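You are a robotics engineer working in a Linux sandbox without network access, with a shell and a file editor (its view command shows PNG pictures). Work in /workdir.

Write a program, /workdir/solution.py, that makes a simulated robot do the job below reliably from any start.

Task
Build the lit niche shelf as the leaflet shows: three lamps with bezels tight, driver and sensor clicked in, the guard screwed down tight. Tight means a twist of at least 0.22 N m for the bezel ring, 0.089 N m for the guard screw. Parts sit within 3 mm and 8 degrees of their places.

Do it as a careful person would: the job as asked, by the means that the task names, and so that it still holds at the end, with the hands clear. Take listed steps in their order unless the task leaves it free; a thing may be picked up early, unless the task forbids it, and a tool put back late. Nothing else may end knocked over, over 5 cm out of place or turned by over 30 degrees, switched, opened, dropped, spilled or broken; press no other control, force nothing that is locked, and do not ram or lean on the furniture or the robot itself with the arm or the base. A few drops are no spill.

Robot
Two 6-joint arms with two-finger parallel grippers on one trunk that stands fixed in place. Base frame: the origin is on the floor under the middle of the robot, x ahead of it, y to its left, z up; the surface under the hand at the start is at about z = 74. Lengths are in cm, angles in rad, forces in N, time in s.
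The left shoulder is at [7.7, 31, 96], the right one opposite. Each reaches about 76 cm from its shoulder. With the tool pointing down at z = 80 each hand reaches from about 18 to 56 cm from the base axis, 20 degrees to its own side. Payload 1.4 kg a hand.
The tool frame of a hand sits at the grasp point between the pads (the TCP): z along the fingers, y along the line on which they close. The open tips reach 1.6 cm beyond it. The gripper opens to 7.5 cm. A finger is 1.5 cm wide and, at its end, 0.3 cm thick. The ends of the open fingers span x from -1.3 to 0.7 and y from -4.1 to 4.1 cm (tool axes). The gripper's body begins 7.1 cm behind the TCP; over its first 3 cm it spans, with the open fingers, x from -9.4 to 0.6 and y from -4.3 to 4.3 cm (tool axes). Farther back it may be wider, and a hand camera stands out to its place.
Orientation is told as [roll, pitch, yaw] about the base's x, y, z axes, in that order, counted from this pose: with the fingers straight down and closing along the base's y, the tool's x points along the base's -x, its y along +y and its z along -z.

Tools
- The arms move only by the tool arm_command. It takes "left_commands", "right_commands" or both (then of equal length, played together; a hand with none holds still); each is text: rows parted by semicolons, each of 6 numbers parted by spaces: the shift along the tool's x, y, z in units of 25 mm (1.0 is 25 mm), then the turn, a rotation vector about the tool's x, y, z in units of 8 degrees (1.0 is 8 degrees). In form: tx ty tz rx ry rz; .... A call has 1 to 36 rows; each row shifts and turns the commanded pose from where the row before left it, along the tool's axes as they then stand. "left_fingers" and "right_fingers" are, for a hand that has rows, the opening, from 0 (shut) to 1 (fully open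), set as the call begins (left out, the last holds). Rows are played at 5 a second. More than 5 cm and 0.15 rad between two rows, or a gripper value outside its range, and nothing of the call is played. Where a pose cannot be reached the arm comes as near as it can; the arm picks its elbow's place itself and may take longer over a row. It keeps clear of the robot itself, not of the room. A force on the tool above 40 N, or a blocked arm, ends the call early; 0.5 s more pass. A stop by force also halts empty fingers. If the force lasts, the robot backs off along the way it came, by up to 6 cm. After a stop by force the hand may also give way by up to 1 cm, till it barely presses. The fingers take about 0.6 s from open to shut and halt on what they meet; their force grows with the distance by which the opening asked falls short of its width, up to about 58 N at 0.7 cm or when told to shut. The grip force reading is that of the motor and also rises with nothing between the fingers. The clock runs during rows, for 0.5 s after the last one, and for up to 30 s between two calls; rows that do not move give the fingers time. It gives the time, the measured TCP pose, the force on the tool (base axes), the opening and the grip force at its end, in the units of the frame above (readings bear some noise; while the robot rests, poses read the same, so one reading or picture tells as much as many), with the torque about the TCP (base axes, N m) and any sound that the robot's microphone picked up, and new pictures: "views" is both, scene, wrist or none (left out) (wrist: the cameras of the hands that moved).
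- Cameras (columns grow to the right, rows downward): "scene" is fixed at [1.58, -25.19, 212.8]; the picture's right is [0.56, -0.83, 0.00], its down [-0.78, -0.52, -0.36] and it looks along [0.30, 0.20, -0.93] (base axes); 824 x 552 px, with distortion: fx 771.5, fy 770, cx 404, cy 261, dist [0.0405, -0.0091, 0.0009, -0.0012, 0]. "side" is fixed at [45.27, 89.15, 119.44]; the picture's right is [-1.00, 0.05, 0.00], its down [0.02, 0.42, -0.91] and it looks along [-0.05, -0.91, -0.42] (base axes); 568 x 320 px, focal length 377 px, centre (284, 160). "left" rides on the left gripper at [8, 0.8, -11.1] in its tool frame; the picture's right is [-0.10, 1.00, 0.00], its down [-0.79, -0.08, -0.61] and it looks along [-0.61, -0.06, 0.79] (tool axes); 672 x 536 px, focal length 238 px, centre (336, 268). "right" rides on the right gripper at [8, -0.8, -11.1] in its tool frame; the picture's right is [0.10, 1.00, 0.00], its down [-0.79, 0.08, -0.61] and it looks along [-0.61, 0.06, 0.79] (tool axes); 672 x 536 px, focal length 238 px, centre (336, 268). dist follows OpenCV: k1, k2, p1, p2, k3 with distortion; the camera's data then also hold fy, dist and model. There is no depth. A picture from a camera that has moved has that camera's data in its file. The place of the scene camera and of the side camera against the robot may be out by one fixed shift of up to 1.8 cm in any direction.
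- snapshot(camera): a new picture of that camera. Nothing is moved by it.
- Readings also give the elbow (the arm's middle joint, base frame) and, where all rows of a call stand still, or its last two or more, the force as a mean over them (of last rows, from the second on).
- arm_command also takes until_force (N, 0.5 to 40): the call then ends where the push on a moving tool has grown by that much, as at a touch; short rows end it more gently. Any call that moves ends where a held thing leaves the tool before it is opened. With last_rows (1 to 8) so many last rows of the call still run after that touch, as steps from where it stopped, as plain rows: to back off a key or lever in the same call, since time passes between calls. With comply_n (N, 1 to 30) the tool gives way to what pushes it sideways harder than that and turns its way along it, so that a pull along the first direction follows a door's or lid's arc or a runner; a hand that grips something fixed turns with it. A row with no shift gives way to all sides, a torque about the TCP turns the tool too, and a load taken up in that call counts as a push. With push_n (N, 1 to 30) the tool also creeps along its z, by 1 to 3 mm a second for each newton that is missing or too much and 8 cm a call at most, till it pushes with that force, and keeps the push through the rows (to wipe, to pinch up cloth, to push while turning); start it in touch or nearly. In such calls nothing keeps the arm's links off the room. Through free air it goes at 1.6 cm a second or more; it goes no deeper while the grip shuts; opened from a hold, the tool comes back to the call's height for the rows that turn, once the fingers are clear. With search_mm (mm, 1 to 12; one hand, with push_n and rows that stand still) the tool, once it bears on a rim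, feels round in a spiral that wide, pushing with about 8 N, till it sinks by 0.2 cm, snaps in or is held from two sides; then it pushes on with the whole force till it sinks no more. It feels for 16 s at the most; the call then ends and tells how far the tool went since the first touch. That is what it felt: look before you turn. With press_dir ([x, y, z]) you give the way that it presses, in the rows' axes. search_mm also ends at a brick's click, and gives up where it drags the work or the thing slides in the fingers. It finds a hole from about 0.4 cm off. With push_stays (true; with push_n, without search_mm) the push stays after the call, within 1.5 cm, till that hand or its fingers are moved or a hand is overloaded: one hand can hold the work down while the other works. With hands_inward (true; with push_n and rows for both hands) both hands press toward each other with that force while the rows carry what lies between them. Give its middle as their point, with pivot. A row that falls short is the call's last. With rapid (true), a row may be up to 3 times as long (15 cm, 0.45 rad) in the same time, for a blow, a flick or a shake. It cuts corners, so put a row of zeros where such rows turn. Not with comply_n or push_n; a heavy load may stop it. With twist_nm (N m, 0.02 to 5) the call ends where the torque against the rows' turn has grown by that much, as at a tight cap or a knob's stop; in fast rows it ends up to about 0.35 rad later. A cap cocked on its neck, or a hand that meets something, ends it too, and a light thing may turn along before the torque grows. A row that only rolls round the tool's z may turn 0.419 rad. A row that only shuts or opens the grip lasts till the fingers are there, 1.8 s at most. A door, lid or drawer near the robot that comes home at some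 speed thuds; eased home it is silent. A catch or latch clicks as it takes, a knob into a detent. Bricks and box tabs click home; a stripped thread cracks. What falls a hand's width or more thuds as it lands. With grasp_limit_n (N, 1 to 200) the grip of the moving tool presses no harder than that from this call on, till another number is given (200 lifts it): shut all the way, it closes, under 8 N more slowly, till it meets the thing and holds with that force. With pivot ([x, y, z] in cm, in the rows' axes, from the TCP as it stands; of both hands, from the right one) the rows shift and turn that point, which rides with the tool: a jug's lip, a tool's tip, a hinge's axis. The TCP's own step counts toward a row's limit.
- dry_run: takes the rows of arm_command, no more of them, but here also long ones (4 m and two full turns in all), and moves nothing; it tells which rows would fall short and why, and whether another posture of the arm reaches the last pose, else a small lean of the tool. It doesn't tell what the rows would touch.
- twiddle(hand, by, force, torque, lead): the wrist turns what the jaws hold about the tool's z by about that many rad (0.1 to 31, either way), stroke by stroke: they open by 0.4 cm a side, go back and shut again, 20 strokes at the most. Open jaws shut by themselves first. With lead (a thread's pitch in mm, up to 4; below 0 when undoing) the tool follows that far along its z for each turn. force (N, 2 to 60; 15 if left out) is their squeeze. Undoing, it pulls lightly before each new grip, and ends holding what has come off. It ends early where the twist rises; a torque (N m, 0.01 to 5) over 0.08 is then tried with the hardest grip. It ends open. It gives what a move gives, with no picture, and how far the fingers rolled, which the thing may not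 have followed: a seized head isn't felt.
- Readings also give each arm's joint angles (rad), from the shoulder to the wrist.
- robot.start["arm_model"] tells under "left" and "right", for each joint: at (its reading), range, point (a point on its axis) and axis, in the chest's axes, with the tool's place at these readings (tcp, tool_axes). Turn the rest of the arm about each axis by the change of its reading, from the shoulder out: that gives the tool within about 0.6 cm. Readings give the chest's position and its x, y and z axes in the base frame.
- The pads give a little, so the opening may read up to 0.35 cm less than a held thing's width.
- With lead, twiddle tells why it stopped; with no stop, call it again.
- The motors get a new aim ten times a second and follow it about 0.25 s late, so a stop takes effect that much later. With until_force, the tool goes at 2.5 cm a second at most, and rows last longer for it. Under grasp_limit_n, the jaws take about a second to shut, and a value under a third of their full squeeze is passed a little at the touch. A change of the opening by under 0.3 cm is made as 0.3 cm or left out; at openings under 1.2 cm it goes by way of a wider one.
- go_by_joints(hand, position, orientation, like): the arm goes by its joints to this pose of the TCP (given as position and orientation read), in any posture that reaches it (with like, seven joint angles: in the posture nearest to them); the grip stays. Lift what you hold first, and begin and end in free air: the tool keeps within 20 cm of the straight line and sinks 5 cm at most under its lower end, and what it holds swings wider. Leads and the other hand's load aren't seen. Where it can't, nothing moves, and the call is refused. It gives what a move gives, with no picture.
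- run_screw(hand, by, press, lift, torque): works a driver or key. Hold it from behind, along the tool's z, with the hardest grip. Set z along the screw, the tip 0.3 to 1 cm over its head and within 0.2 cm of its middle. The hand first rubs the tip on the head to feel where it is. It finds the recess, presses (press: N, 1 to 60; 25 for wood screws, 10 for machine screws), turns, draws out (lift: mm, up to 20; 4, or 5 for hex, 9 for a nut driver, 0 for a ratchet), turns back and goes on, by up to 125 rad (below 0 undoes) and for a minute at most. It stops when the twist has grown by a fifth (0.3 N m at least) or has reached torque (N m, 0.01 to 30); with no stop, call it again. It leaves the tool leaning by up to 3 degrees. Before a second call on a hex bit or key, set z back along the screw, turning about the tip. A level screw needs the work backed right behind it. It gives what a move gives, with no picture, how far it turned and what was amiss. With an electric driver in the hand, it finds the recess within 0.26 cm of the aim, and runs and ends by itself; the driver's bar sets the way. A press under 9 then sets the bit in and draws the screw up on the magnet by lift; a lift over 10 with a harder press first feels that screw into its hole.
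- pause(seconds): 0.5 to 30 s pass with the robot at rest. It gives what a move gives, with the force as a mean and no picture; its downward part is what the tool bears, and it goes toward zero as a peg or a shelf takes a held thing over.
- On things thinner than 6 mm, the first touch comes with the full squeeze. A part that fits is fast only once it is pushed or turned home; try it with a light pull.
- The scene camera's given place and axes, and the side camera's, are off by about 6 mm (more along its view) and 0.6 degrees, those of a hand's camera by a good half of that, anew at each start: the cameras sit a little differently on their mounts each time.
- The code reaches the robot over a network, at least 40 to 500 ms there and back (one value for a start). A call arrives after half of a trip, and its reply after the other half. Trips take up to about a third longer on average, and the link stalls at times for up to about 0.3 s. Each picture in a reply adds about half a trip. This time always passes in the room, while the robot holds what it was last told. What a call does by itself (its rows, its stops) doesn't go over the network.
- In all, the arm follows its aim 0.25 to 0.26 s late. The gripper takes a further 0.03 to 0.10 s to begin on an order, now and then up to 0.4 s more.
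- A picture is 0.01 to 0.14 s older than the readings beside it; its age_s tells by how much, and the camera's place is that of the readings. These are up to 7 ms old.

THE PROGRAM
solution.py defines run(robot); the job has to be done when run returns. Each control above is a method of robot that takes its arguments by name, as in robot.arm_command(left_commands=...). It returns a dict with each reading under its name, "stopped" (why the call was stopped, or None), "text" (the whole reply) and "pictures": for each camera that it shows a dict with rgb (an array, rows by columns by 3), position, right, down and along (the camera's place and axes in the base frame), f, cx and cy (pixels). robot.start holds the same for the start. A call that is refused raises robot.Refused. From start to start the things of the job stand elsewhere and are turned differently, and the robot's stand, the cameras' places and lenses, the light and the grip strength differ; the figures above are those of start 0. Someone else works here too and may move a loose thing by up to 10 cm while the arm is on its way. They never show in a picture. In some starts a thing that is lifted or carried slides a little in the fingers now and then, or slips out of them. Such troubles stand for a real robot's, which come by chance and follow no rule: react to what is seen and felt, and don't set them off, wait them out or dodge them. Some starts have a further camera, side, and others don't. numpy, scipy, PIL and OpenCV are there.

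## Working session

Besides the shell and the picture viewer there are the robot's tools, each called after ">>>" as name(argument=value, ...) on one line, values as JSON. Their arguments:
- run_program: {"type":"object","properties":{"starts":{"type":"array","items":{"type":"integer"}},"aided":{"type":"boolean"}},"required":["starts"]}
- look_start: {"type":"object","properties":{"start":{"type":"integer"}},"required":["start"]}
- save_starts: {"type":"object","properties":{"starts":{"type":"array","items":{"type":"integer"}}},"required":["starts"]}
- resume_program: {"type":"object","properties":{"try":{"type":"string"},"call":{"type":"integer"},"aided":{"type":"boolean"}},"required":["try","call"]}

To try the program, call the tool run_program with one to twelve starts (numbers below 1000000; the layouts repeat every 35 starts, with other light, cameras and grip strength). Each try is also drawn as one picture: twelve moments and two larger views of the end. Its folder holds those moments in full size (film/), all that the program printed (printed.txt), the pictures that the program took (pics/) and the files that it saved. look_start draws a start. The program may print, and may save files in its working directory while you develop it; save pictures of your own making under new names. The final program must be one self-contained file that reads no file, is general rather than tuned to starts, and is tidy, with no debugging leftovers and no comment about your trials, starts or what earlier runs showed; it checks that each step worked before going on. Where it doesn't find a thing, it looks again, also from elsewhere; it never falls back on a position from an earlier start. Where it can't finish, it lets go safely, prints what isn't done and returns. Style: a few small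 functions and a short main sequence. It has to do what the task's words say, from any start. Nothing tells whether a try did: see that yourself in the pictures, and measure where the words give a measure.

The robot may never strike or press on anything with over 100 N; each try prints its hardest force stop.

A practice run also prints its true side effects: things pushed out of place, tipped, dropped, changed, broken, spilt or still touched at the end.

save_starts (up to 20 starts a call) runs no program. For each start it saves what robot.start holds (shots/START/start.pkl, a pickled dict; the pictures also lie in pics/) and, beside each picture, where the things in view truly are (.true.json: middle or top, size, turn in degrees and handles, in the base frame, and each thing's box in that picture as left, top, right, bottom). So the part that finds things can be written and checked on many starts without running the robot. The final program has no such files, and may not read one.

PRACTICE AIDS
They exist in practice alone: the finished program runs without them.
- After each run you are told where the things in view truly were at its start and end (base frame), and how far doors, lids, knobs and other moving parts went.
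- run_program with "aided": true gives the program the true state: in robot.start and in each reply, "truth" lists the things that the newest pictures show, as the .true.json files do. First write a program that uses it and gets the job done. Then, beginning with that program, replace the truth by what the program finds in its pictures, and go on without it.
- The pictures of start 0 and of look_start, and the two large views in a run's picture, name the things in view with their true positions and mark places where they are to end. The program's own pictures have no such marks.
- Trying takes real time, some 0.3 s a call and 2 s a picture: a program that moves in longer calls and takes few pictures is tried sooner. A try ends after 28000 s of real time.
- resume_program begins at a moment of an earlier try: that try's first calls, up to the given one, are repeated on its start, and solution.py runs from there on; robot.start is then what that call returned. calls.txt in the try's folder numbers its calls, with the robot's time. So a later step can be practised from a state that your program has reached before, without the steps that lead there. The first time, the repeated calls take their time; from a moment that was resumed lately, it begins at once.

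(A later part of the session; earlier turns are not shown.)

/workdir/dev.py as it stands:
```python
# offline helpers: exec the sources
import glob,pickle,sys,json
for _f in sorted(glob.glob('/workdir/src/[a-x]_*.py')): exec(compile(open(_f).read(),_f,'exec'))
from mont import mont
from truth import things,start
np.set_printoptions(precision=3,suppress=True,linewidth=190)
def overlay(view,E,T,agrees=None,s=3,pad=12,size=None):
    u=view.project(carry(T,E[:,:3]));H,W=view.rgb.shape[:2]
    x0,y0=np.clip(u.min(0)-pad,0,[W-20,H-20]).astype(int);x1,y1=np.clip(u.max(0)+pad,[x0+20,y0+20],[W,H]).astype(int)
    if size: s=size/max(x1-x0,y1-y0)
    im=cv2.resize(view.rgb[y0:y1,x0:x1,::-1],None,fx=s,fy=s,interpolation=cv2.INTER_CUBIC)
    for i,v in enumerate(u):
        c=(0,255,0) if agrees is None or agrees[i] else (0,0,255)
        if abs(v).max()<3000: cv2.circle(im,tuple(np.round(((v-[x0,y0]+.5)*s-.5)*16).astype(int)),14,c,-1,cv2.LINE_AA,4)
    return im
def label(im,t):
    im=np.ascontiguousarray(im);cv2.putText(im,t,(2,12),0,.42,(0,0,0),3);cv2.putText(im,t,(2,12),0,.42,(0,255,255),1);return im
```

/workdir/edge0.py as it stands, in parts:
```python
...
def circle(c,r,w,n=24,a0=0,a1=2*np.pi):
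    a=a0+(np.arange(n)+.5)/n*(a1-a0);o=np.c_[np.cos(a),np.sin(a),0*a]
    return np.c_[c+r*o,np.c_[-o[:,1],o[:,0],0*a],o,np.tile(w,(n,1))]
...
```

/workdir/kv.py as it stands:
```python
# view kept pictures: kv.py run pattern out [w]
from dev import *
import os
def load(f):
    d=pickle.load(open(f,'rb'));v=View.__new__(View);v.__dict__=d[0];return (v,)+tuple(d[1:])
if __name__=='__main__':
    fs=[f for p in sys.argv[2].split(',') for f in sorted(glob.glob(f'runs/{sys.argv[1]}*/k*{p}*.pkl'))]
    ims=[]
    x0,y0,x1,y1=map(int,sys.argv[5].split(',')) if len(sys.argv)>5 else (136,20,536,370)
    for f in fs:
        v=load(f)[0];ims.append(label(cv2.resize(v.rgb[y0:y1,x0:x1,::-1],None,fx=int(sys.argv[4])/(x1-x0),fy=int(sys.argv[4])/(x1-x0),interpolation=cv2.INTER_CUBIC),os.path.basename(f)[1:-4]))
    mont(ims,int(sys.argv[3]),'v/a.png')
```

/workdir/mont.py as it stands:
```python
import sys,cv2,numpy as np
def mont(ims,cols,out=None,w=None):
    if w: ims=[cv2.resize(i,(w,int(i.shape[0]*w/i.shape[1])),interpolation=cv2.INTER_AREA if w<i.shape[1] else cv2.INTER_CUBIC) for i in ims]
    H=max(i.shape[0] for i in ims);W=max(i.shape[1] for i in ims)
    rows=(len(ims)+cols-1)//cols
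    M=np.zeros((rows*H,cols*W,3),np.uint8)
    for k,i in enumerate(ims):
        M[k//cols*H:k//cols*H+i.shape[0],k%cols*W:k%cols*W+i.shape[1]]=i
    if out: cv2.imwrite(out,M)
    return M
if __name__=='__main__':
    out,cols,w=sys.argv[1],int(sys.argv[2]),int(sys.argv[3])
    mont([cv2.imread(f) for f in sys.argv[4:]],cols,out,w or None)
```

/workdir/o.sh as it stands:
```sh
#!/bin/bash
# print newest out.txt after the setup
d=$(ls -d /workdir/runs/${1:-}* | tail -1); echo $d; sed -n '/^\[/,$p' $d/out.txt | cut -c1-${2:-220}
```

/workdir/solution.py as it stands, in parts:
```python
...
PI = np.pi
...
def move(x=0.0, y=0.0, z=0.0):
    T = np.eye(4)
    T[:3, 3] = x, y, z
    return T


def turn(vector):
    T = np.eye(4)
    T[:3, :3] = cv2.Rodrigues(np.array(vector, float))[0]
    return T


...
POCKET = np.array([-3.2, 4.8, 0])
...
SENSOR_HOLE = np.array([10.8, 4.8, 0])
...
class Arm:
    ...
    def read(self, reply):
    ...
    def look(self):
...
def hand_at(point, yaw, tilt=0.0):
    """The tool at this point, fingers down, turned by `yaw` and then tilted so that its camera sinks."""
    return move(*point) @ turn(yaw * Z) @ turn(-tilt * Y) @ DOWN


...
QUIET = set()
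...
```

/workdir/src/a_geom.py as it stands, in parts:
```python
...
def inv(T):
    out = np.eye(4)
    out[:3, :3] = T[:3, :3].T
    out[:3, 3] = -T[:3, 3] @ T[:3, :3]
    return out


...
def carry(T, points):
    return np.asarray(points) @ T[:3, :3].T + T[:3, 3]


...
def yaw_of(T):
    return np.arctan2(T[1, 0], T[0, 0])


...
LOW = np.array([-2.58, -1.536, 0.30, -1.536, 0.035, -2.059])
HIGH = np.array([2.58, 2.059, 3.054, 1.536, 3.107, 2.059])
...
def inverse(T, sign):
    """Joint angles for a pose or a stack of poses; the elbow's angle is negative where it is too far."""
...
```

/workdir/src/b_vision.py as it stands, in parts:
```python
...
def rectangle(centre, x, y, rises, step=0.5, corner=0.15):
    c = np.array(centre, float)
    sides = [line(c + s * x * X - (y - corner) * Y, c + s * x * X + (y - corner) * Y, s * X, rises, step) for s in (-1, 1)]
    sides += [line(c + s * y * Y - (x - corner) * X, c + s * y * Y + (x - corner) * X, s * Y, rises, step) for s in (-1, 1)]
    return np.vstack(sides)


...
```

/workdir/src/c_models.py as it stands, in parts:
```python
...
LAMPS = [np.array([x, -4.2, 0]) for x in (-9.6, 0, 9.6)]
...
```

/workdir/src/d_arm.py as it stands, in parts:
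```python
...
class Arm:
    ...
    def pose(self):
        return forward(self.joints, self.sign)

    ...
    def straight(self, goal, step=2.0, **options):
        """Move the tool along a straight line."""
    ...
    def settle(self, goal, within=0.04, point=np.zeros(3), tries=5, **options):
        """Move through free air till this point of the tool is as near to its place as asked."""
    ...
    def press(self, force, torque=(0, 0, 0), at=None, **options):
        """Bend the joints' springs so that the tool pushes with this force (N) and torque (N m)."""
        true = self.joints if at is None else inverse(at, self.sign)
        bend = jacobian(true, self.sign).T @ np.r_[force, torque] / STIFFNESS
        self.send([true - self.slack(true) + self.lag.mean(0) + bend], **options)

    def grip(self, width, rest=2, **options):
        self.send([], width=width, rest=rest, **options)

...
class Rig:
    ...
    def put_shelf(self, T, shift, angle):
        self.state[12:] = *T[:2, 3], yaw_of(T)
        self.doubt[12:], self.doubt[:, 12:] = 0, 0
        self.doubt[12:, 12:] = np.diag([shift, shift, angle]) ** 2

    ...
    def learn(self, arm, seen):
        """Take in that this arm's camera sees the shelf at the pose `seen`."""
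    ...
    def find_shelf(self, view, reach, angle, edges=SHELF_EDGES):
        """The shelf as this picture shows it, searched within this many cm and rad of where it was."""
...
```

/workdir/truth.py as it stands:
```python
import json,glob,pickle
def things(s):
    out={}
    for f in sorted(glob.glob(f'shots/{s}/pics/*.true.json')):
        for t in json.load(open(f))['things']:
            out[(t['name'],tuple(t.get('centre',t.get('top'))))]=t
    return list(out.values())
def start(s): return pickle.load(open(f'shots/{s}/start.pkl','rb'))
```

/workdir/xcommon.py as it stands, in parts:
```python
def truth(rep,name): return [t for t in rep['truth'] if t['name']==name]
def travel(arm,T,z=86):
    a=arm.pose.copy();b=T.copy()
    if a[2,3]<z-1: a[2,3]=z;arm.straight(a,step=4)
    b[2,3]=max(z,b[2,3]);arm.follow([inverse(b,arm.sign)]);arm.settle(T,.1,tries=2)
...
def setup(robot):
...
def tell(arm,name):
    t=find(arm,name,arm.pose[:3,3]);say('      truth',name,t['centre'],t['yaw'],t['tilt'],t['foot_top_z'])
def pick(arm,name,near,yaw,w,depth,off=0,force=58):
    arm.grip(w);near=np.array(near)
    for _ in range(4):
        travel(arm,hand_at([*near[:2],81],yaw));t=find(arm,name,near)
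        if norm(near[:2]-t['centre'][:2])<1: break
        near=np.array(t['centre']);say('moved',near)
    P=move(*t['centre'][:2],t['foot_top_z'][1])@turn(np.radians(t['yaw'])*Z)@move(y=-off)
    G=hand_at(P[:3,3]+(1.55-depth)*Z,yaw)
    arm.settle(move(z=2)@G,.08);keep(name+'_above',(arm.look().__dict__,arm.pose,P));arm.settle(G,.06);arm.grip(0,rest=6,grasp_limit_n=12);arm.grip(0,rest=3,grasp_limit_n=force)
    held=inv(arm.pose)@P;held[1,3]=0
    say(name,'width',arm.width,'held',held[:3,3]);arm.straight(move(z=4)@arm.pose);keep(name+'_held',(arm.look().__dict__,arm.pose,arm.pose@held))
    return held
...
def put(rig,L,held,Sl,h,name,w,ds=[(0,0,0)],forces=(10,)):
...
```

```bash
cd /workdir && ./o.sh "" 600 | grep -v '^left_\|^chest\|right_elbow\|right_joint' | tail -n +10
```

```text
(0, 0, 0) [-0.04 -0.01  1.77 -0.24 -0.08  0.24] [ 0.03 -0.06 -0.06 -0.13 -0.08 -0.02] [0.3 1.1 3.9]
      truth light module [29.6, 4.3, 77.7] -88.0 1 [76.5, 78.9]
press 5 [-0.01 -0.03 -0.06 -0.13  0.15 -0.02] [-1.2  0.5  3.7]
      truth light module [29.6, 4.3, 77.7] -88.0 1 [76.5, 78.9]
      truth light module [29.6, 4.3, 77.7] -88.0 0 [76.5, 78.9]
diffuser width 4.76 held [-0.16  0.    0.61]
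(0, 0, 0) [ 0.02 -0.    1.44  0.04  0.03 -0.19] [-0.03  0.04  0.09  0.17 -0.14  0.16] [ 0.3 -0.2  3.1]
      truth diffuser [29.6, 4.4, 78.6] -88.0 0 [78.0, 79.2]
press 5 [-0.06  0.05  0.07  0.23 -0.08  0.21] [ 1.2 -1.1  5. ]
      truth diffuser [29.6, 4.4, 78.6] -88.0 0 [78.0, 79.2]
      truth diffuser [29.6, 4.4, 78.6] -88.0 0 [78.0, 79.2]
bezel ring width 5.62 held [0.1  0.   0.14]
(0, 0, 0) [-0.03  0.    2.64  0.06 -0.01 -0.02] [-0.09 -0.08  0.38 -0.04  0.39 -0.02] [0.3 1.3 4.7]
      truth bezel ring [29.6, 4.3, 78.8] -89.0 0 [77.6, 80.0]
press 5 [-0.04 -0.08  0.38  0.02  0.28 -0.02] [-1.2 -1.   4.9]
      truth bezel ring [29.6, 4.3, 78.8] -89.0 0 [77.6, 79.9]
stroke 213.3 grip 11.4 w 5.66 lag [-5.79 -1.2   1.46 -5.85  2.81  2.86] tq [0.02, 0.04, 0.06] [3.6 6.  0.6] at [-0.24  0.1  -0.17]
     [29.6, 4.4, 78.8] -178.0 1 [77.6, 80.0] -88.0
stroke 228.5 grip 9.8 w 5.66 lag [-6.75  1.13 -0.09 -5.01  4.54  7.77] tq [-0.04, -0.01, 0.06] [-1.3 -1.4  0.2] at [-0.24  0.09 -0.11]
     [29.6, 4.4, 78.7] 93.0 0 [77.5, 79.9] -88.0
stroke 242.3 grip 9.5 w 5.62 lag [-7.06  0.89 -1.49 -7.57  5.54  1.43] tq [0.04, -0.04, 0.03] [-0.7  0.6  1. ] at [-0.32  0.07 -0.12]
     [29.6, 4.4, 78.7] 5.0 0 [77.5, 79.8] -88.0
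stroke 256.5 grip 9.3 w 5.58 lag [ -6.65   1.6    4.05 -13.82   6.98   4.23] tq [-0.07, -0.03, 0.06] [-0.2  1.7  0.4] at [-0.26  0.08  0.04]
     [29.6, 4.4, 78.6] -83.0 0 [77.5, 79.8] -88.0
stroke 271.7 grip 10.3 w 5.58 lag [-7.45  5.57 -3.71 -5.41  6.14  7.05] tq [-0.17, 0.07, 0.08] [2.8 5.9 0.7] at [-0.26  0.09  0.01]
     [29.6, 4.4, 78.6] -172.0 0 [77.4, 79.8] -88.0
stroke 286.9 grip 10.6 w 5.58 lag [-7.16  0.44 -3.04 -0.23  8.13  7.77] tq [-0.06, 0.0, 0.07] [0.3 2.1 1. ] at [-0.3   0.06 -0.21]
     [29.6, 4.4, 78.6] 99.0 0 [77.4, 79.7] -88.0
stroke 301.9 grip 10.8 w 5.58 lag [-4.12 -2.03 -2.44  3.81  8.89  2.53] tq [0.0, -0.03, -0.01] [1.9 4.4 0.6] at [-0.24  0.08 -0.31]
     [29.6, 4.4, 78.6] 9.0 1 [77.4, 79.7] -88.0
stroke 317.1 grip 10.4 w 5.62 lag [-7.18  1.76 -0.98 -4.42  9.93  4.7 ] tq [0.03, 0.04, 0.07] [0.3 1.1 0.1] at [-0.34  0.01 -0.08]
     [29.6, 4.4, 78.5] -80.0 1 [77.3, 79.7] -88.0
stroke 332.3 grip 11.1 w 5.66 lag [-6.38 -0.23  0.15  5.51  3.43  8.59] tq [-0.04, 0.0, 0.04] [1.5 1.6 0.2] at [-0.12  0.14 -0.19]
     [29.6, 4.4, 78.5] -168.0 1 [77.3, 79.7] -88.0
stroke 348.1 grip 10.0 w 5.66 lag [-8.2   0.86  0.19 -1.8   3.88  4.12] tq [-0.02, 0.01, 0.04] [0.4 1.9 0.1] at [-0.27  0.07 -0.12]
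     [29.6, 4.4, 78.4] 103.0 1 [77.3, 79.6] -88.0
stroke 362.4 grip 10.0 w 5.66 lag [-8.14  2.84 -3.54  1.13  5.63  8.18] tq [-0.03, -0.03, 0.03] [-0.6  0.2  0.3] at [-0.3   0.05 -0.12]
     [29.6, 4.4, 78.4] 15.0 0 [77.2, 79.6] -88.0
stroke 377.4 grip 11.3 w 5.66 lag [ -8.68  -2.49  -4.69 -11.44  11.01   6.99] tq [-0.02, -0.05, 0.0] [-4.5 -4.1  0. ] at [-0.49  0.   -0.21]
     [29.6, 4.4, 78.3] -74.0 0 [77.2, 79.5] -88.0
stroke 392.4 grip 10.9 w 5.66 lag [-7.32 -6.75 -4.92  7.77  1.   28.15] tq [0.02, 0.04, 0.3] [ 3.7  4.7 -1. ] at [ 0.04  0.2  -0.35]
     [29.6, 4.4, 78.3] -93.0 0 [77.2, 79.5] -88.0
   ! 406.6 right ['stopped in row 17 (right hand): the held thing left the tool; the commanded pose is now the measured one']
Traceback (most recent call last):
  File "solution.py", line 631, in run
    try: _run(robot)
         ~~~~^^^^^^^
  File "solution.py", line 625, in run
    stroke(R,c,1.9,1.9-1.57,10,6.6);t=find(R,'bezel ring',c);say('    ',t['centre'],t['yaw'],t['tilt'],t['foot_top_z'],find(R,'niche shelf',c)['yaw'])
    ~~~~~~^^^^^^^^^^^^^^^^^^^^^^^^^
  File "solution.py", line 611, in stroke
    arm.follow([inverse(hand_at(c-push*Z,y),arm.sign) for y in np.linspace(y0,y1,int(abs(y1-y0)/step)+2)[1:]],rest=1)
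    ~~~~~~~~~~^^^^^^^^^^^^^^^^^^^^^^^^^^^^^^^^^^^^^^^^^^^^^^^^^^^^^^^^^^^^^^^^^^^^^^^^^^^^^^^^^^^^^^^^^^^^^^^^^^^^^^^
  File "solution.py", line 411, in follow
    self.send(aims, **options)
    ~~~~~~~~~^^^^^^^^^^^^^^^^^
  File "solution.py", line 399, in send
    raise Trouble(f"the {self.side} arm was stopped")
<run_path>.Trouble: the right arm was stopped
```

```bash
cd /workdir && du -sh runs/016_start16 runs; df -h . | tail -1; ls runs/016_start16/pics | head -12 | tr '\n' ' '; head -5 runs/016_start16/calls.txt
cat > debug.py <<'E'


# ---- development only
import os, pickle, time, traceback
np.set_printoptions(precision=2, suppress=True, linewidth=200)
_out = open('out.txt', 'w'); _n = [0]; _calls = [0]; QUIET = set(); REPLAY = None
def say(*a): print(f'{_calls[0]:4d}', *a, file=_out, flush=True)
def keep(name, obj):
    _n[0] += 1
    pickle.dump(obj, open(f'k{_n[0]:03d}_{name}.pkl', 'wb'))
def trace(what, *a):
    if what == 'send':
        r = a[0].reply
        extra = [l for l in r['text'].split('\n') if not l.startswith(('left_', 'right_', 'chest', 'time_s')) and 'joints allow' not in l]
        if extra: say('   !', r['time_s'], a[0].side, extra)
    elif what in QUIET: pass
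    else: say('  ', what, *a)
class Tape:
    def __init__(self, robot):
        self.robot, self.file, self.old = robot, open('tape.pkl', 'wb'), []
        self.Refused = getattr(robot, 'Refused', Exception)
        if REPLAY:
            f = open(REPLAY[0] + '/tape.pkl', 'rb')
            try:
                while len(self.old) <= REPLAY[1]: self.old.append(pickle.load(f))
            except EOFError: pass
        self.start = self.serve('start', {})
    def serve(self, name, args):
        if self.old:
            was, old_args, reply = self.old.pop(0)
            assert was == name, (was, name, _calls[0])
            pickle.dump((was, old_args, reply), self.file); self.file.flush()
            for cam, p in reply.get('pictures', {}).items():
                p['rgb'] = cv2.imdecode(p['rgb'], 1)
            return reply
        reply = self.robot.start if name == 'start' else getattr(self.robot, name)(**args)
        light = dict(reply, pictures={c: dict(p, rgb=cv2.imencode('.png', p['rgb'], [cv2.IMWRITE_PNG_COMPRESSION, 1])[1]) for c, p in reply.get('pictures', {}).items()})
        pickle.dump((name, args, light), self.file); self.file.flush()
        return reply
    def __getattr__(self, name):
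        def call(**args):
            reply = self.serve(name, args); _calls[0] += 1
            return reply
        return call
E
cat > build.py <<'E'
# build.py MAIN [run_folder call]: development build, optionally replaying a tape up to a call
import glob,sys
src=''.join(open(f).read() for f in sorted(glob.glob('/workdir/src/[a-x]_*.py')))
tail="""

_run = run
def run(robot):
    try: _run(Tape(robot))
    except Exception:
        say(traceback.format_exc()); print('EXC')
"""
if len(sys.argv)>2: tail+=f"REPLAY = ({glob.glob('/workdir/runs/'+sys.argv[2]+'*')[0]!r}, {int(sys.argv[3])})\n"
open('/workdir/solution.py','w').write(src+open('/workdir/debug.py').read()+'\n\n'+open(sys.argv[1]).read()+tail)
compile(open('/workdir/solution.py').read(),'s','exec')
E
cat > b.sh <<'E'
#!/bin/bash
# build an experiment: b.sh x1.py [run call]
cd /workdir && cat xcommon.py "$1" > /tmp/m.py && python3 build.py /tmp/m.py $2 $3
E
cat > o.sh <<'E'
#!/bin/bash
# o.sh [from call] [run prefix]: print newest out.txt
d=$(ls -d /workdir/runs/${2:-}* | tail -1); echo $d; awk -v n=${1:-45} '($1+0>=n)||!($1~/^[0-9]+$/)' $d/out.txt | cut -c1-260
E
cat > x4.py <<'E'
def run(robot):
    rig=setup(robot);QUIET.update(['settle','learn']);L,R=rig.arms;st=robot.start
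    held=pick(R,'touch sensor',[41.3,-37.6],0,4,.5)
    put(rig,R,held@turn(.5*Z),move(*SENSOR_HOLE)@move(z=.8),1.7,'touch sensor',4,[(0,0,0)],(5,10,15,20,25,30))
    held=pick(R,'plug-in driver',[34,-20.8],PI/2,5.5,.7)
    put(rig,R,held,move(*POCKET)@move(z=1),2.6,'plug-in driver',5.5,[(0,0,0)],(5,10,15,20,25,30,35))
    held=pick(R,'driver guard',[41.2,-25.5],PI/2,5.8,1.0)
    put(rig,R,held,move(*POCKET)@move(z=1.3),1.8,'driver guard',5.8,[(0,0,0)],(5,))
    for k,(p,y) in enumerate([([44,-33,78],0),([44,-33,78],1.2),([44,-33,79],-1.2)]):
        travel(R,hand_at(p,y));keep('screws',(R.look().__dict__,R.pose))
E
./b.sh x4.py
```

```text
170M	runs/016_start16
1017M	runs
/dev/vda        252G  2.9G   79G   4% /
000_left.json 000_left.png 000_right.json 000_right.png 000_scene.json 000_scene.png 000_side.json 000_side.png 007_left.json 007_left.png 012_left.json 012_left.png 1 1.8 s go_by_joints
2 3.7 s go_by_joints
3 7.5 s arm_command
4 8.4 s arm_command
5 9.4 s arm_command
```

>>> run_program(starts=[16], aided=true)

```text
start 16: the program ran to its end; ended at 124 s after 94 calls; force stops 0; side effects: none; picture: runs/017_start16/film.png
truly, at the start (base frame, cm): niche shelf middle [33.7, 4.5, 75.4], turned -88.0 degrees; lamp housing middle [27.3, 47.6, 76.2], turned -90.0 degrees; light module middle [38.0, 45.5, 76.1], turned 177.0 degrees; diffuser middle [52.2, 43.3, 75.1], turned -137.0 degrees; lamp housing middle [27.3, 38.7, 76.2], turned -90.0 degrees; light module middle [37.1, 38.7, 76.2], turned -90.0 degrees; diffuser middle [45.1, 38.7, 75.5], turned -90.0 degrees; lamp housing middle [27.4, 29.7, 76.2], turned -90.0 degrees; light module middle [37.1, 29.7, 76.2], turned -90.0 degrees; diffuser middle [49.3, 26.3,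 75.2], turned -125.0 degrees; driver guard middle [41.2, -25.5, 75.5], turned -89.0 degrees; bezel ring middle [26.0, -17.0, 76.0], turned -90.0 degrees; bezel ring middle [26.0, -26.0, 76.0], turned -90.0 degrees; bezel ring middle [27.9, -34.4, 76.0], turned -167.0 degrees; plug-in driver middle [34.0, -20.8, 76.6], turned -90.0 degrees; touch sensor middle [41.3, -37.6, 76.0], turned -137.0 degrees
truly, at the end (base frame, cm): niche shelf middle [33.7, 4.5, 75.4], turned -88.0 degrees; lamp housing middle [27.3, 47.6, 76.2], turned -90.0 degrees; light module middle [38.0, 45.5, 76.1], turned 177.0 degrees; diffuser middle [52.2, 43.3, 75.1], turned -137.0 degrees; lamp housing middle [27.3, 38.7, 76.2], turned -90.0 degrees; light module middle [37.1, 38.7, 76.2], turned -90.0 degrees; diffuser middle [45.1, 38.7, 75.5], turned -90.0 degrees; lamp housing middle [27.4, 29.7, 76.2], turned -90.0 degrees; light module middle [37.1, 29.7, 76.2], turned -90.0 degrees; diffuser middle [49.3, 26.3, 75.2], turned -125.0 degrees; driver guard middle [41.2, -25.5, 75.5], turned -89.0 degrees; bezel ring middle [26.0, -17.0, 76.0], turned -90.0 degrees; bezel ring middle [26.0, -26.0, 76.0], turned -90.0 degrees; bezel ring middle [27.9, -34.4, 76.0], turned -167.0 degrees; plug-in driver middle [33.8, -20.7, 76.6], turned -91.0 degrees; touch sensor middle [38.9, -6.2, 76.7], turned -120.0 degrees
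EXC
```

```bash
cd /workdir && ./o.sh
```

```text
/workdir/runs/017_start16
  47 touch sensor width 2.03 held [-0.17  0.    0.95]
  60 (0, 0, 0) [-0.02 -0.03  1.8  -0.14 -0.13  0.13] [-0.02  0.08  0.26 -0.09  0.12 -0.14] [1.3 1.2 3.8]
  61       truth touch sensor [38.9, -6.1, 76.8] -118.0 0 [75.7, 77.9]
  62 press 5 [ 0.01  0.1   0.25  0.05  0.04 -0.2 ] [2.5 2.  5.6]
  63       truth touch sensor [38.9, -6.1, 76.8] -118.0 0 [75.7, 77.9]
  64 press 10 [ 0.03  0.11  0.16  0.08 -0.07 -0.19] [ 2.6  1.3 10.1]
  65       truth touch sensor [38.9, -6.1, 76.8] -118.0 0 [75.7, 77.9]
  66 press 15 [ 0.02  0.08  0.08 -0.04 -0.05 -0.19] [-0.6  0.1 14.5]
  67       truth touch sensor [38.9, -6.1, 76.8] -118.0 0 [75.7, 77.9]
  68 press 20 [ 0.04  0.08 -0.04 -0.03 -0.1  -0.15] [ 1.4  0.6 19.7]
  69       truth touch sensor [38.9, -6.1, 76.8] -118.0 0 [75.7, 77.9]
  70 press 25 [ 0.02  0.09 -0.13 -0.29 -0.23 -0.15] [-1.2 -1.  23.5]
  71       truth touch sensor [38.9, -6.1, 76.8] -118.0 0 [75.7, 77.9]
  72    ! 99.0 right ['heard: snap']
  72 press 30 [ 0.07  0.06 -0.47 -0.37 -0.37 -0.15] [-0.8 -1.3 28.7]
  73       truth touch sensor [38.9, -6.2, 76.7] -120.0 0 [75.6, 77.8]
  78       truth touch sensor [38.9, -6.2, 76.7] -120.0 0 [75.6, 77.8]
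  93 plug-in driver width 3.55 held [0.01 0.   0.83]
  94    ! 123.9 right ['stopped in row 2 (right hand): the held thing left the tool; the commanded pose is now the measured one']
  94 Traceback (most recent call last):
  File "solution.py", line 655, in run
    try: _run(Tape(robot))
         ~~~~^^^^^^^^^^^^^
  File "solution.py", line 645, in run
    held=pick(R,'plug-in driver',[34,-20.8],PI/2,5.5,.7)
  File "solution.py", line 612, in pick
    say(name,'width',arm.width,'held',held[:3,3]);arm.straight(move(z=4)@arm.pose);keep(name+'_held',(arm.look().__dict__,arm.pose,arm.pose@held))
                                                  ~~~~~~~~~~~~^^^^^^^^^^^^^^^^^^^^
  File "solution.py", line 427, in straight
    return self.follow(inverse(poses, self.sign), **options)
           ~~~~~~~~~~~^^^^^^^^^^^^^^^^^^^^^^^^^^^^^^^^^^^^^^
  File "solution.py", line 411, in follow
    self.send(aims, **options)
    ~~~~~~~~~^^^^^^^^^^^^^^^^^
  File "solution.py", line 399, in send
    raise Trouble(f"the {self.side} arm was stopped")
<run_path>.Trouble: the right arm was stopped
```

```bash
cd /workdir && python3 - <<'E'
from kv import *
ims=[]
for f,box in [('runs/017*/k*driver_above*',(236,40,436,300)),('runs/011*/k*driver_held*',(236,40,436,300)),('runs/011*/k*driver_under*',(236,0,436,260)),('runs/011*/k*guard_under*',(236,0,436,260)),('runs/011*/k*guard_held*',(236,30,436,290)),('runs/017*/k*sensor_done*',(236,30,436,290))]:
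    v=load(glob.glob(f)[0])[0];x0,y0,x1,y1=box
    ims.append(cv2.resize(v.rgb[y0:y1,x0:x1,::-1],None,fx=2,fy=2,interpolation=cv2.INTER_CUBIC))
mont(ims,3,'v/a.png')
E
```

```text
(no output)
```

View /workdir/v/a.png

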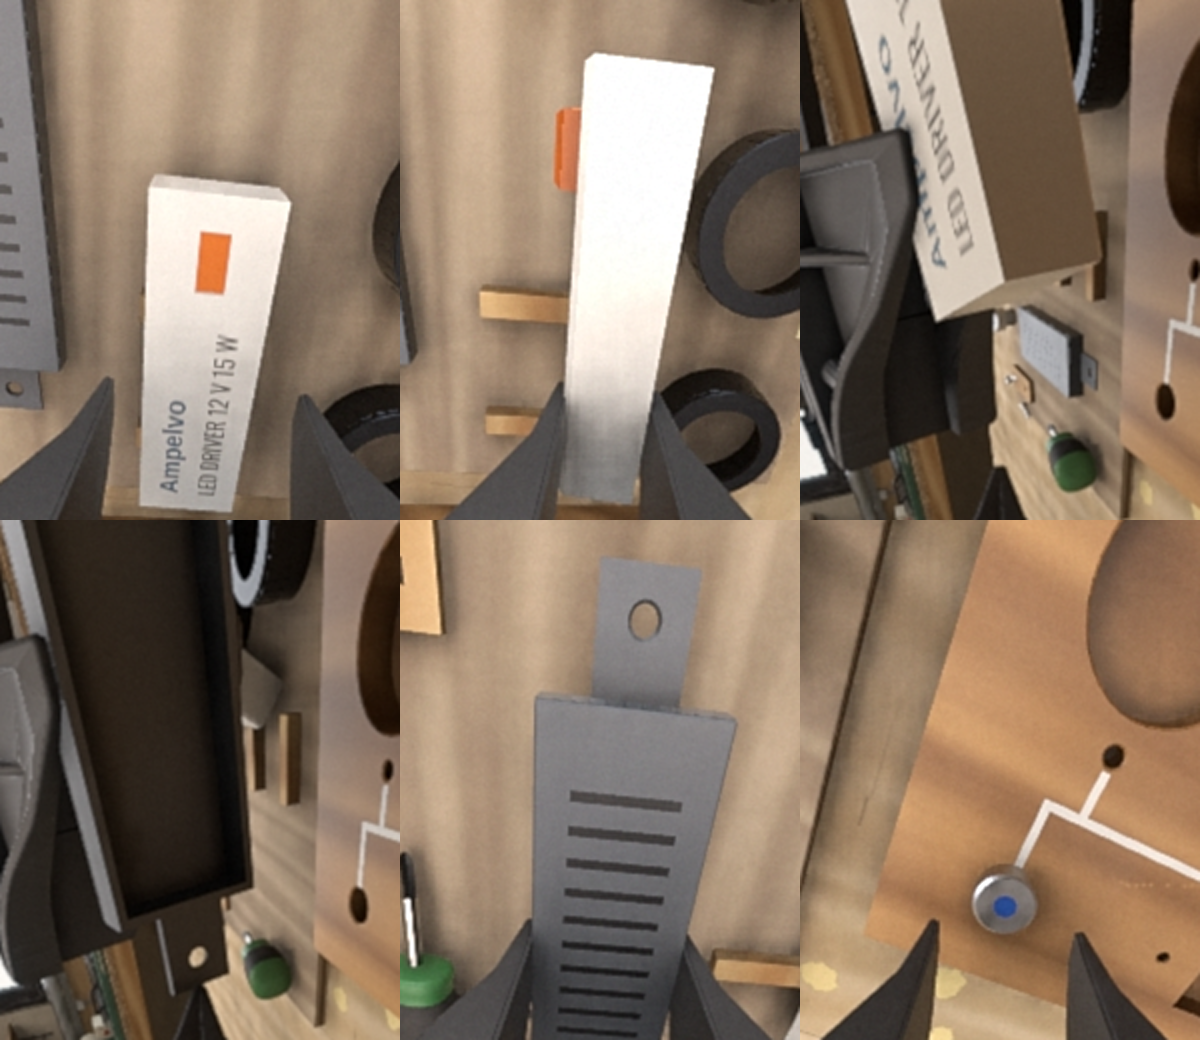

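```bash
cd /workdir && python3 - <<'E'
s=open('xcommon.py').read()
s=s.replace("def pick(arm,","def pick1(arm,")
s+='''
def pick(*a,**k):
    for _ in range(3):
        try: return pick1(*a,**k)
        except Trouble as e: say('retry',e)
'''
open('xcommon.py','w').write(s)
E
./b.sh x4.py 017 78; sed -n 76,80p runs/017_start16/calls.txt
```

```text
76 102.5 s arm_command
77 103.7 s arm_command
78 104.0 s snapshot
79 104.4 s snapshot
80 105.9 s arm_command
```

>>> resume_program(try="runs/017_start16", call=78, aided=true)

```text
start 16: the program ran to its end; ended at 145 s after 30 calls; force stops 0; side effects: niche supply is still touched; picture: runs/018_start16/film.png
truly, at the start (base frame, cm): niche shelf middle [33.7, 4.5, 75.4], turned -88.0 degrees; lamp housing middle [27.3, 47.6, 76.2], turned -90.0 degrees; light module middle [38.0, 45.5, 76.1], turned 177.0 degrees; diffuser middle [52.2, 43.3, 75.1], turned -137.0 degrees; lamp housing middle [27.3, 38.7, 76.2], turned -90.0 degrees; light module middle [37.1, 38.7, 76.2], turned -90.0 degrees; diffuser middle [45.1, 38.7, 75.5], turned -90.0 degrees; lamp housing middle [27.4, 29.7, 76.2], turned -90.0 degrees; light module middle [37.1, 29.7, 76.2], turned -90.0 degrees; diffuser middle [49.3, 26.3, 75.2], turned -125.0 degrees; driver guard middle [41.2, -25.5, 75.5], turned -89.0 degrees; bezel ring middle [26.0, -17.0, 76.0], turned -90.0 degrees; bezel ring middle [26.0, -26.0, 76.0], turned -90.0 degrees; bezel ring middle [27.9, -34.4, 76.0], turned -167.0 degrees; plug-in driver middle [34.0, -20.8, 76.6], turned -90.0 degrees; touch sensor middle [41.3, -37.6, 76.0], turned -137.0 degrees
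truly, at the end (base frame, cm): niche shelf middle [33.7, 4.5, 75.4], turned -88.0 degrees; lamp housing middle [27.3, 47.6, 76.2], turned -90.0 degrees; light module middle [38.0, 45.5, 76.1], turned 177.0 degrees; diffuser middle [52.2, 43.3, 75.1], turned -137.0 degrees; lamp housing middle [27.3, 38.7, 76.2], turned -90.0 degrees; light module middle [37.1, 38.7, 76.2], turned -90.0 degrees; diffuser middle [45.1, 38.7, 75.5], turned -90.0 degrees; lamp housing middle [27.4, 29.7, 76.2], turned -90.0 degrees; light module middle [37.1, 29.7, 76.2], turned -90.0 degrees; diffuser middle [49.3, 26.3, 75.2], turned -125.0 degrees; driver guard middle [41.2, -25.5, 75.5], turned -90.0 degrees; bezel ring middle [26.0, -17.0, 76.0], turned -90.0 degrees; bezel ring middle [26.0, -26.0, 76.0], turned -90.0 degrees; bezel ring middle [27.9, -34.4, 76.0], turned -167.0 degrees; plug-in driver middle [39.7, -10.3, 97.2], turned -89.0 degrees; touch sensor middle [38.9, -6.2, 76.7], turned -120.0 degrees
EXC
```

```bash
cd /workdir && ./o.sh 78
```

```text
/workdir/runs/018_start16
  78       truth touch sensor [38.9, -6.2, 76.7] -120.0 0 [75.6, 77.8]
  93 plug-in driver width 3.55 held [-0.06  0.    0.86]
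  94    ! 127.3 right ['stopped in row 2 (right hand): the held thing left the tool; the commanded pose is now the measured one']
  94 retry the right arm was stopped
 104 plug-in driver width 3.55 held [-0.03  0.    0.64]
 108    ! 144.4 right ['right hand out of reach, approached as far as the arm can: row 6 (row 6: joint 4 at its end (1 is at the shoulder); short by 0.5 cm and 0.0 rad)']
 108 Traceback (most recent call last):
  File "solution.py", line 660, in run
    try: _run(Tape(robot))
         ~~~~^^^^^^^^^^^^^
  File "solution.py", line 651, in run
    put(rig,R,held,move(*POCKET)@move(z=1),2.6,'plug-in driver',5.5,[(0,0,0)],(5,10,15,20,25,30,35))
    ~~~^^^^^^^^^^^^^^^^^^^^^^^^^^^^^^^^^^^^^^^^^^^^^^^^^^^^^^^^^^^^^^^^^^^^^^^^^^^^^^^^^^^^^^^^^^^^^
  File "solution.py", line 624, in put
    S=hover(rig,L,held,Sl,h,name)
  File "solution.py", line 618, in hover
    travel(L,move(z=h+1.5)@S@inv(held))
    ~~~~~~^^^^^^^^^^^^^^^^^^^^^^^^^^^^^
  File "solution.py", line 581, in travel
    b[2,3]=max(z,b[2,3]);arm.follow([inverse(b,arm.sign)]);arm.settle(T,.1,tries=2)
                         ~~~~~~~~~~^^^^^^^^^^^^^^^^^^^^^^^
  File "solution.py", line 411, in follow
    self.send(aims, **options)
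    ~~~~~~~~~^^^^^^^^^^^^^^^^^
  File "solution.py", line 399, in send
    raise Trouble(f"the {self.side} arm was stopped")
<run_path>.Trouble: the right arm was stopped
```

```bash
cd /workdir && cat > t5.py <<'E'
from dev import *
def room(T,s):
    q=inverse(T,s);return np.minimum(q-LOW,HIGH-q).min(-1)
rs=np.arange(10,75,.5)
for tilt in (0,.17,.35,.52):
  print('tilt',tilt)
  for z in (76,79,82,86):
    out=[]
    for yaw in (0,.5,1,1.57,2):
        ok=np.array([room(hand_at([6+r,30,z],yaw,tilt),1)>.02 for r in rs])
        out.append(f'{yaw}: {rs[ok].min():.0f}-{rs[ok].max():.1f}' if ok.any() else '-')
    print('  z',z,out)
E
python3 t5.py
cat > t6.py <<'E'
from dev import *
col={'niche shelf':(60,110,170),'lamp housing':(150,150,150),'light module':(0,200,230),'diffuser':(150,210,220),'bezel ring':(20,20,20),'plug-in driver':(0,100,255),'driver guard':(120,90,90),'touch sensor':(255,80,0)}
ims=[]
for s in range(35):
    im=np.full((150,270,3),255,np.uint8);P=lambda p:(int((65-p[1])*2*16),int((80-p[0])*2*16))
    for y in (30,-30): cv2.circle(im,P((6,y)),50*2*16,(200,255,200),1,cv2.LINE_AA,4)
    for t in things(s):
        c=np.array(t['centre']);a=np.radians(t['yaw']);R=np.array([[np.cos(a),-np.sin(a)],[np.sin(a),np.cos(a)]]);k=col.get(t['name'],(255,0,255))
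        if t['size'][0]>8:
            pts=np.array([P(c[:2]+R@(np.array(t['size'][:2])/2*u)) for u in ([1,1],[1,-1],[-1,-1],[-1,1])]);cv2.fillConvexPoly(im,pts,k,cv2.LINE_AA,4)
            if t['name']=='niche shelf':
                for l in LAMPS: cv2.circle(im,P(c[:2]+R@l[:2]),5*16,(30,50,90),-1,cv2.LINE_AA,4)
        else: cv2.circle(im,P(c),int(t['size'][0]*16),k,-1,cv2.LINE_AA,4)
        if t['tilt']>4: cv2.putText(im,str(t['tilt']),tuple(np.array(P(c))//16+[4,0]),0,.3,(0,0,255),1)
    cv2.rectangle(im,(0,0),(269,149),(0,0,0));cv2.putText(im,str(s),(3,12),0,.45,(0,0,0),1);ims.append(im)
mont(ims,5,'v/a.png')
E
python3 t6.py
```

```text
tilt 0
  z 76 ['0: 10-49.0', '0.5: 10-49.5', '1: 10-50.5', '1.57: 10-53.0', '2: 12-55.0']
  z 79 ['0: 10-48.5', '0.5: 10-49.0', '1: 10-50.5', '1.57: 10-52.5', '2: 10-54.5']
  z 82 ['0: 10-48.0', '0.5: 10-48.5', '1: 10-50.0', '1.57: 10-52.0', '2: 10-54.0']
  z 86 ['0: 10-47.0', '0.5: 10-47.5', '1: 10-48.5', '1.57: 10-51.0', '2: 10-53.0']
tilt 0.17
  z 76 ['0: 10-53.0', '0.5: 10-53.0', '1: 10-53.0', '1.57: 10-53.0', '2: 10-53.5']
  z 79 ['0: 10-52.5', '0.5: 10-52.5', '1: 10-52.5', '1.57: 10-53.0', '2: 10-53.0']
  z 82 ['0: 10-52.0', '0.5: 10-52.0', '1: 10-52.0', '1.57: 10-52.5', '2: 10-52.0']
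  z 86 ['0: 10-51.0', '0.5: 10-51.0', '1: 10-51.0', '1.57: 10-51.0', '2: 10-50.5']
tilt 0.35
  z 76 ['0: 14-57.5', '0.5: 14-57.0', '1: 12-55.5', '1.57: 10-53.0', '-']
  z 79 ['0: 12-57.0', '0.5: 11-56.5', '1: 10-55.0', '1.57: 10-52.5', '-']
  z 82 ['0: 10-56.5', '0.5: 10-56.0', '1: 10-54.5', '1.57: 10-52.0', '-']
  z 86 ['0: 10-55.5', '0.5: 10-55.0', '1: 10-53.5', '1.57: 10-51.0', '-']
tilt 0.52
  z 76 ['0: 19-61.5', '0.5: 18-60.5', '1: 13-57.5', '1.57: 10-52.5', '-']
  z 79 ['0: 17-61.0', '0.5: 16-60.0', '1: 10-57.0', '1.57: 10-52.5', '-']
  z 82 ['0: 10-60.5', '0.5: 10-59.5', '1: 10-56.5', '1.57: 10-52.0', '-']
  z 86 ['0: 10-60.0', '0.5: 10-58.5', '1: 10-55.5', '1.57: 10-50.5', '-']
```

View /workdir/v/a.png

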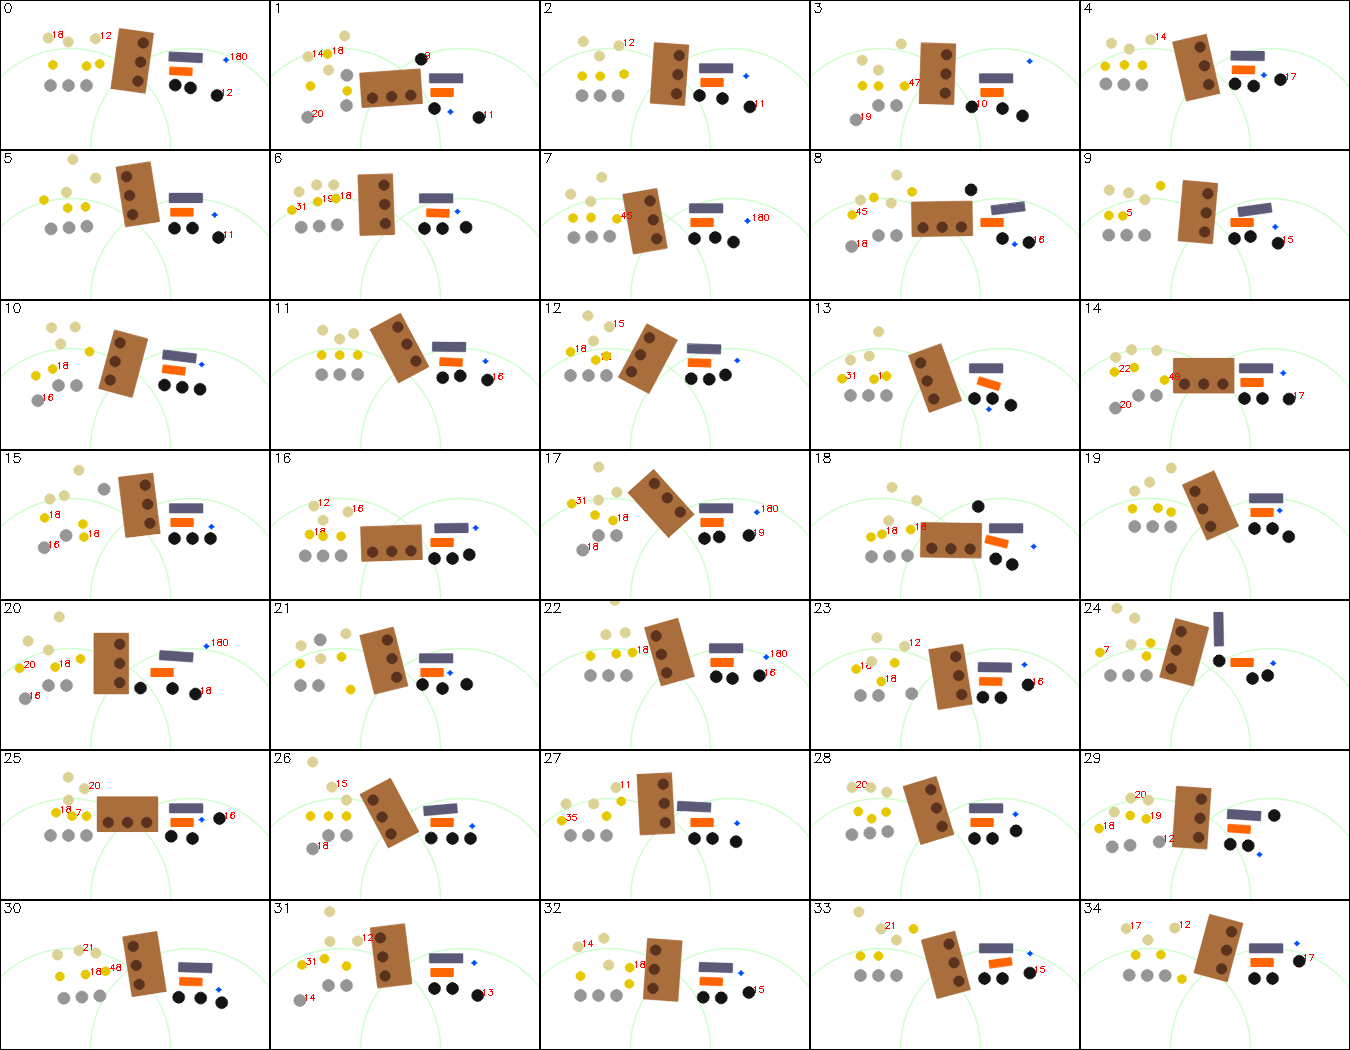

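```bash
cd /workdir
cat > x4.py <<'E'
def run(robot):
    rig=setup(robot);QUIET.update(['settle','learn']);L,R=rig.arms;st=robot.start
    G=hand_at(carry(rig.shelf,[0,.7,.55]),yaw_of(rig.shelf)+PI)
    R.grip(6.5);travel(R,move(z=2.5)@G,83);R.settle(G,.1);R.grip(0,rest=6,grasp_limit_n=12);R.grip(0,rest=3,grasp_limit_n=58);say(R.width)
    held=inv(R.pose)@rig.shelf;G=R.pose
    for k in range(1,4):
        R.straight(move(-2*k,0,0)@G,step=.5,rest=1);say(R.pose[:3,3]-G[:3,3],R.force);tell(R,'niche shelf')
    R.press([0,0,0],rest=1);S=R.pose@held;R.grip(6.5);R.straight(move(z=5)@R.pose);tell(R,'niche shelf');rig.put_shelf(S,1,.1)
    f=rig.find_shelf(R.look(),1.2,.06);rig.learn(R,f.pose);say(rig.state[12:])
    held=pick(R,'plug-in driver',[34,-20.8],PI/2,5.5,.7)
    put(rig,R,held,move(*POCKET)@move(z=1),2.6,'plug-in driver',5.5,[(0,0,0)],(5,10,15,20,25,30,35))
    held=pick(R,'driver guard',[41.2,-25.5],PI/2,5.8,1.0)
    put(rig,R,held,move(*POCKET)@move(z=1.3),1.8,'driver guard',5.8,[(0,0,0)],(5,))
    for k,(p,y) in enumerate([([47,-36,78],0),([45,-34,78],1.2),([45,-38,79],-1.2)]):
        travel(R,hand_at(p,y));keep('screws',(R.look().__dict__,R.pose))
E
sed -i 's/def travel(arm,T,z=86)/def travel(arm,T,z=83)/' xcommon.py; ./b.sh x4.py
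```

```text
(no output)
```

>>> run_program(starts=[16], aided=true)

```text
start 16: the program ran to its end; ended at 148 s after 110 calls; force stops 0; side effects: niche supply is still touched; picture: runs/019_start16/film.png
truly, at the start (base frame, cm): niche shelf middle [33.7, 4.5, 75.4], turned -88.0 degrees; lamp housing middle [27.3, 47.6, 76.2], turned -90.0 degrees; light module middle [38.0, 45.5, 76.1], turned 177.0 degrees; diffuser middle [52.2, 43.3, 75.1], turned -137.0 degrees; lamp housing middle [27.3, 38.7, 76.2], turned -90.0 degrees; light module middle [37.1, 38.7, 76.2], turned -90.0 degrees; diffuser middle [45.1, 38.7, 75.5], turned -90.0 degrees; lamp housing middle [27.4, 29.7, 76.2], turned -90.0 degrees; light module middle [37.1, 29.7, 76.2], turned -90.0 degrees; diffuser middle [49.3, 26.3, 75.2], turned -125.0 degrees; driver guard middle [41.2, -25.5, 75.5], turned -89.0 degrees; bezel ring middle [26.0, -17.0, 76.0], turned -90.0 degrees; bezel ring middle [26.0, -26.0, 76.0], turned -90.0 degrees; bezel ring middle [27.9, -34.4, 76.0], turned -167.0 degrees; plug-in driver middle [34.0, -20.8, 76.6], turned -90.0 degrees; touch sensor middle [41.3, -37.6, 76.0], turned -137.0 degrees
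truly, at the end (base frame, cm): niche shelf middle [29.3, 4.8, 75.4], turned -88.0 degrees; lamp housing middle [27.3, 47.6, 76.2], turned -90.0 degrees; light module middle [38.0, 45.5, 76.1], turned 177.0 degrees; diffuser middle [52.2, 43.3, 75.1], turned -137.0 degrees; lamp housing middle [27.3, 38.7, 76.2], turned -90.0 degrees; light module middle [37.1, 38.7, 76.2], turned -90.0 degrees; diffuser middle [45.1, 38.7, 75.5], turned -90.0 degrees; lamp housing middle [27.4, 29.7, 76.2], turned -90.0 degrees; light module middle [37.1, 29.7, 76.2], turned -90.0 degrees; diffuser middle [49.3, 26.3, 75.2], turned -125.0 degrees; driver guard middle [41.2, -25.5, 75.5], turned -90.0 degrees; bezel ring middle [26.0, -17.0, 76.0], turned -90.0 degrees; bezel ring middle [26.0, -26.0, 76.0], turned -90.0 degrees; bezel ring middle [27.9, -34.4, 76.0], turned -167.0 degrees; plug-in driver middle [33.9, 8.5, 77.3], turned -87.0 degrees; touch sensor middle [41.3, -37.6, 76.0], turned -137.0 degrees
EXC
```

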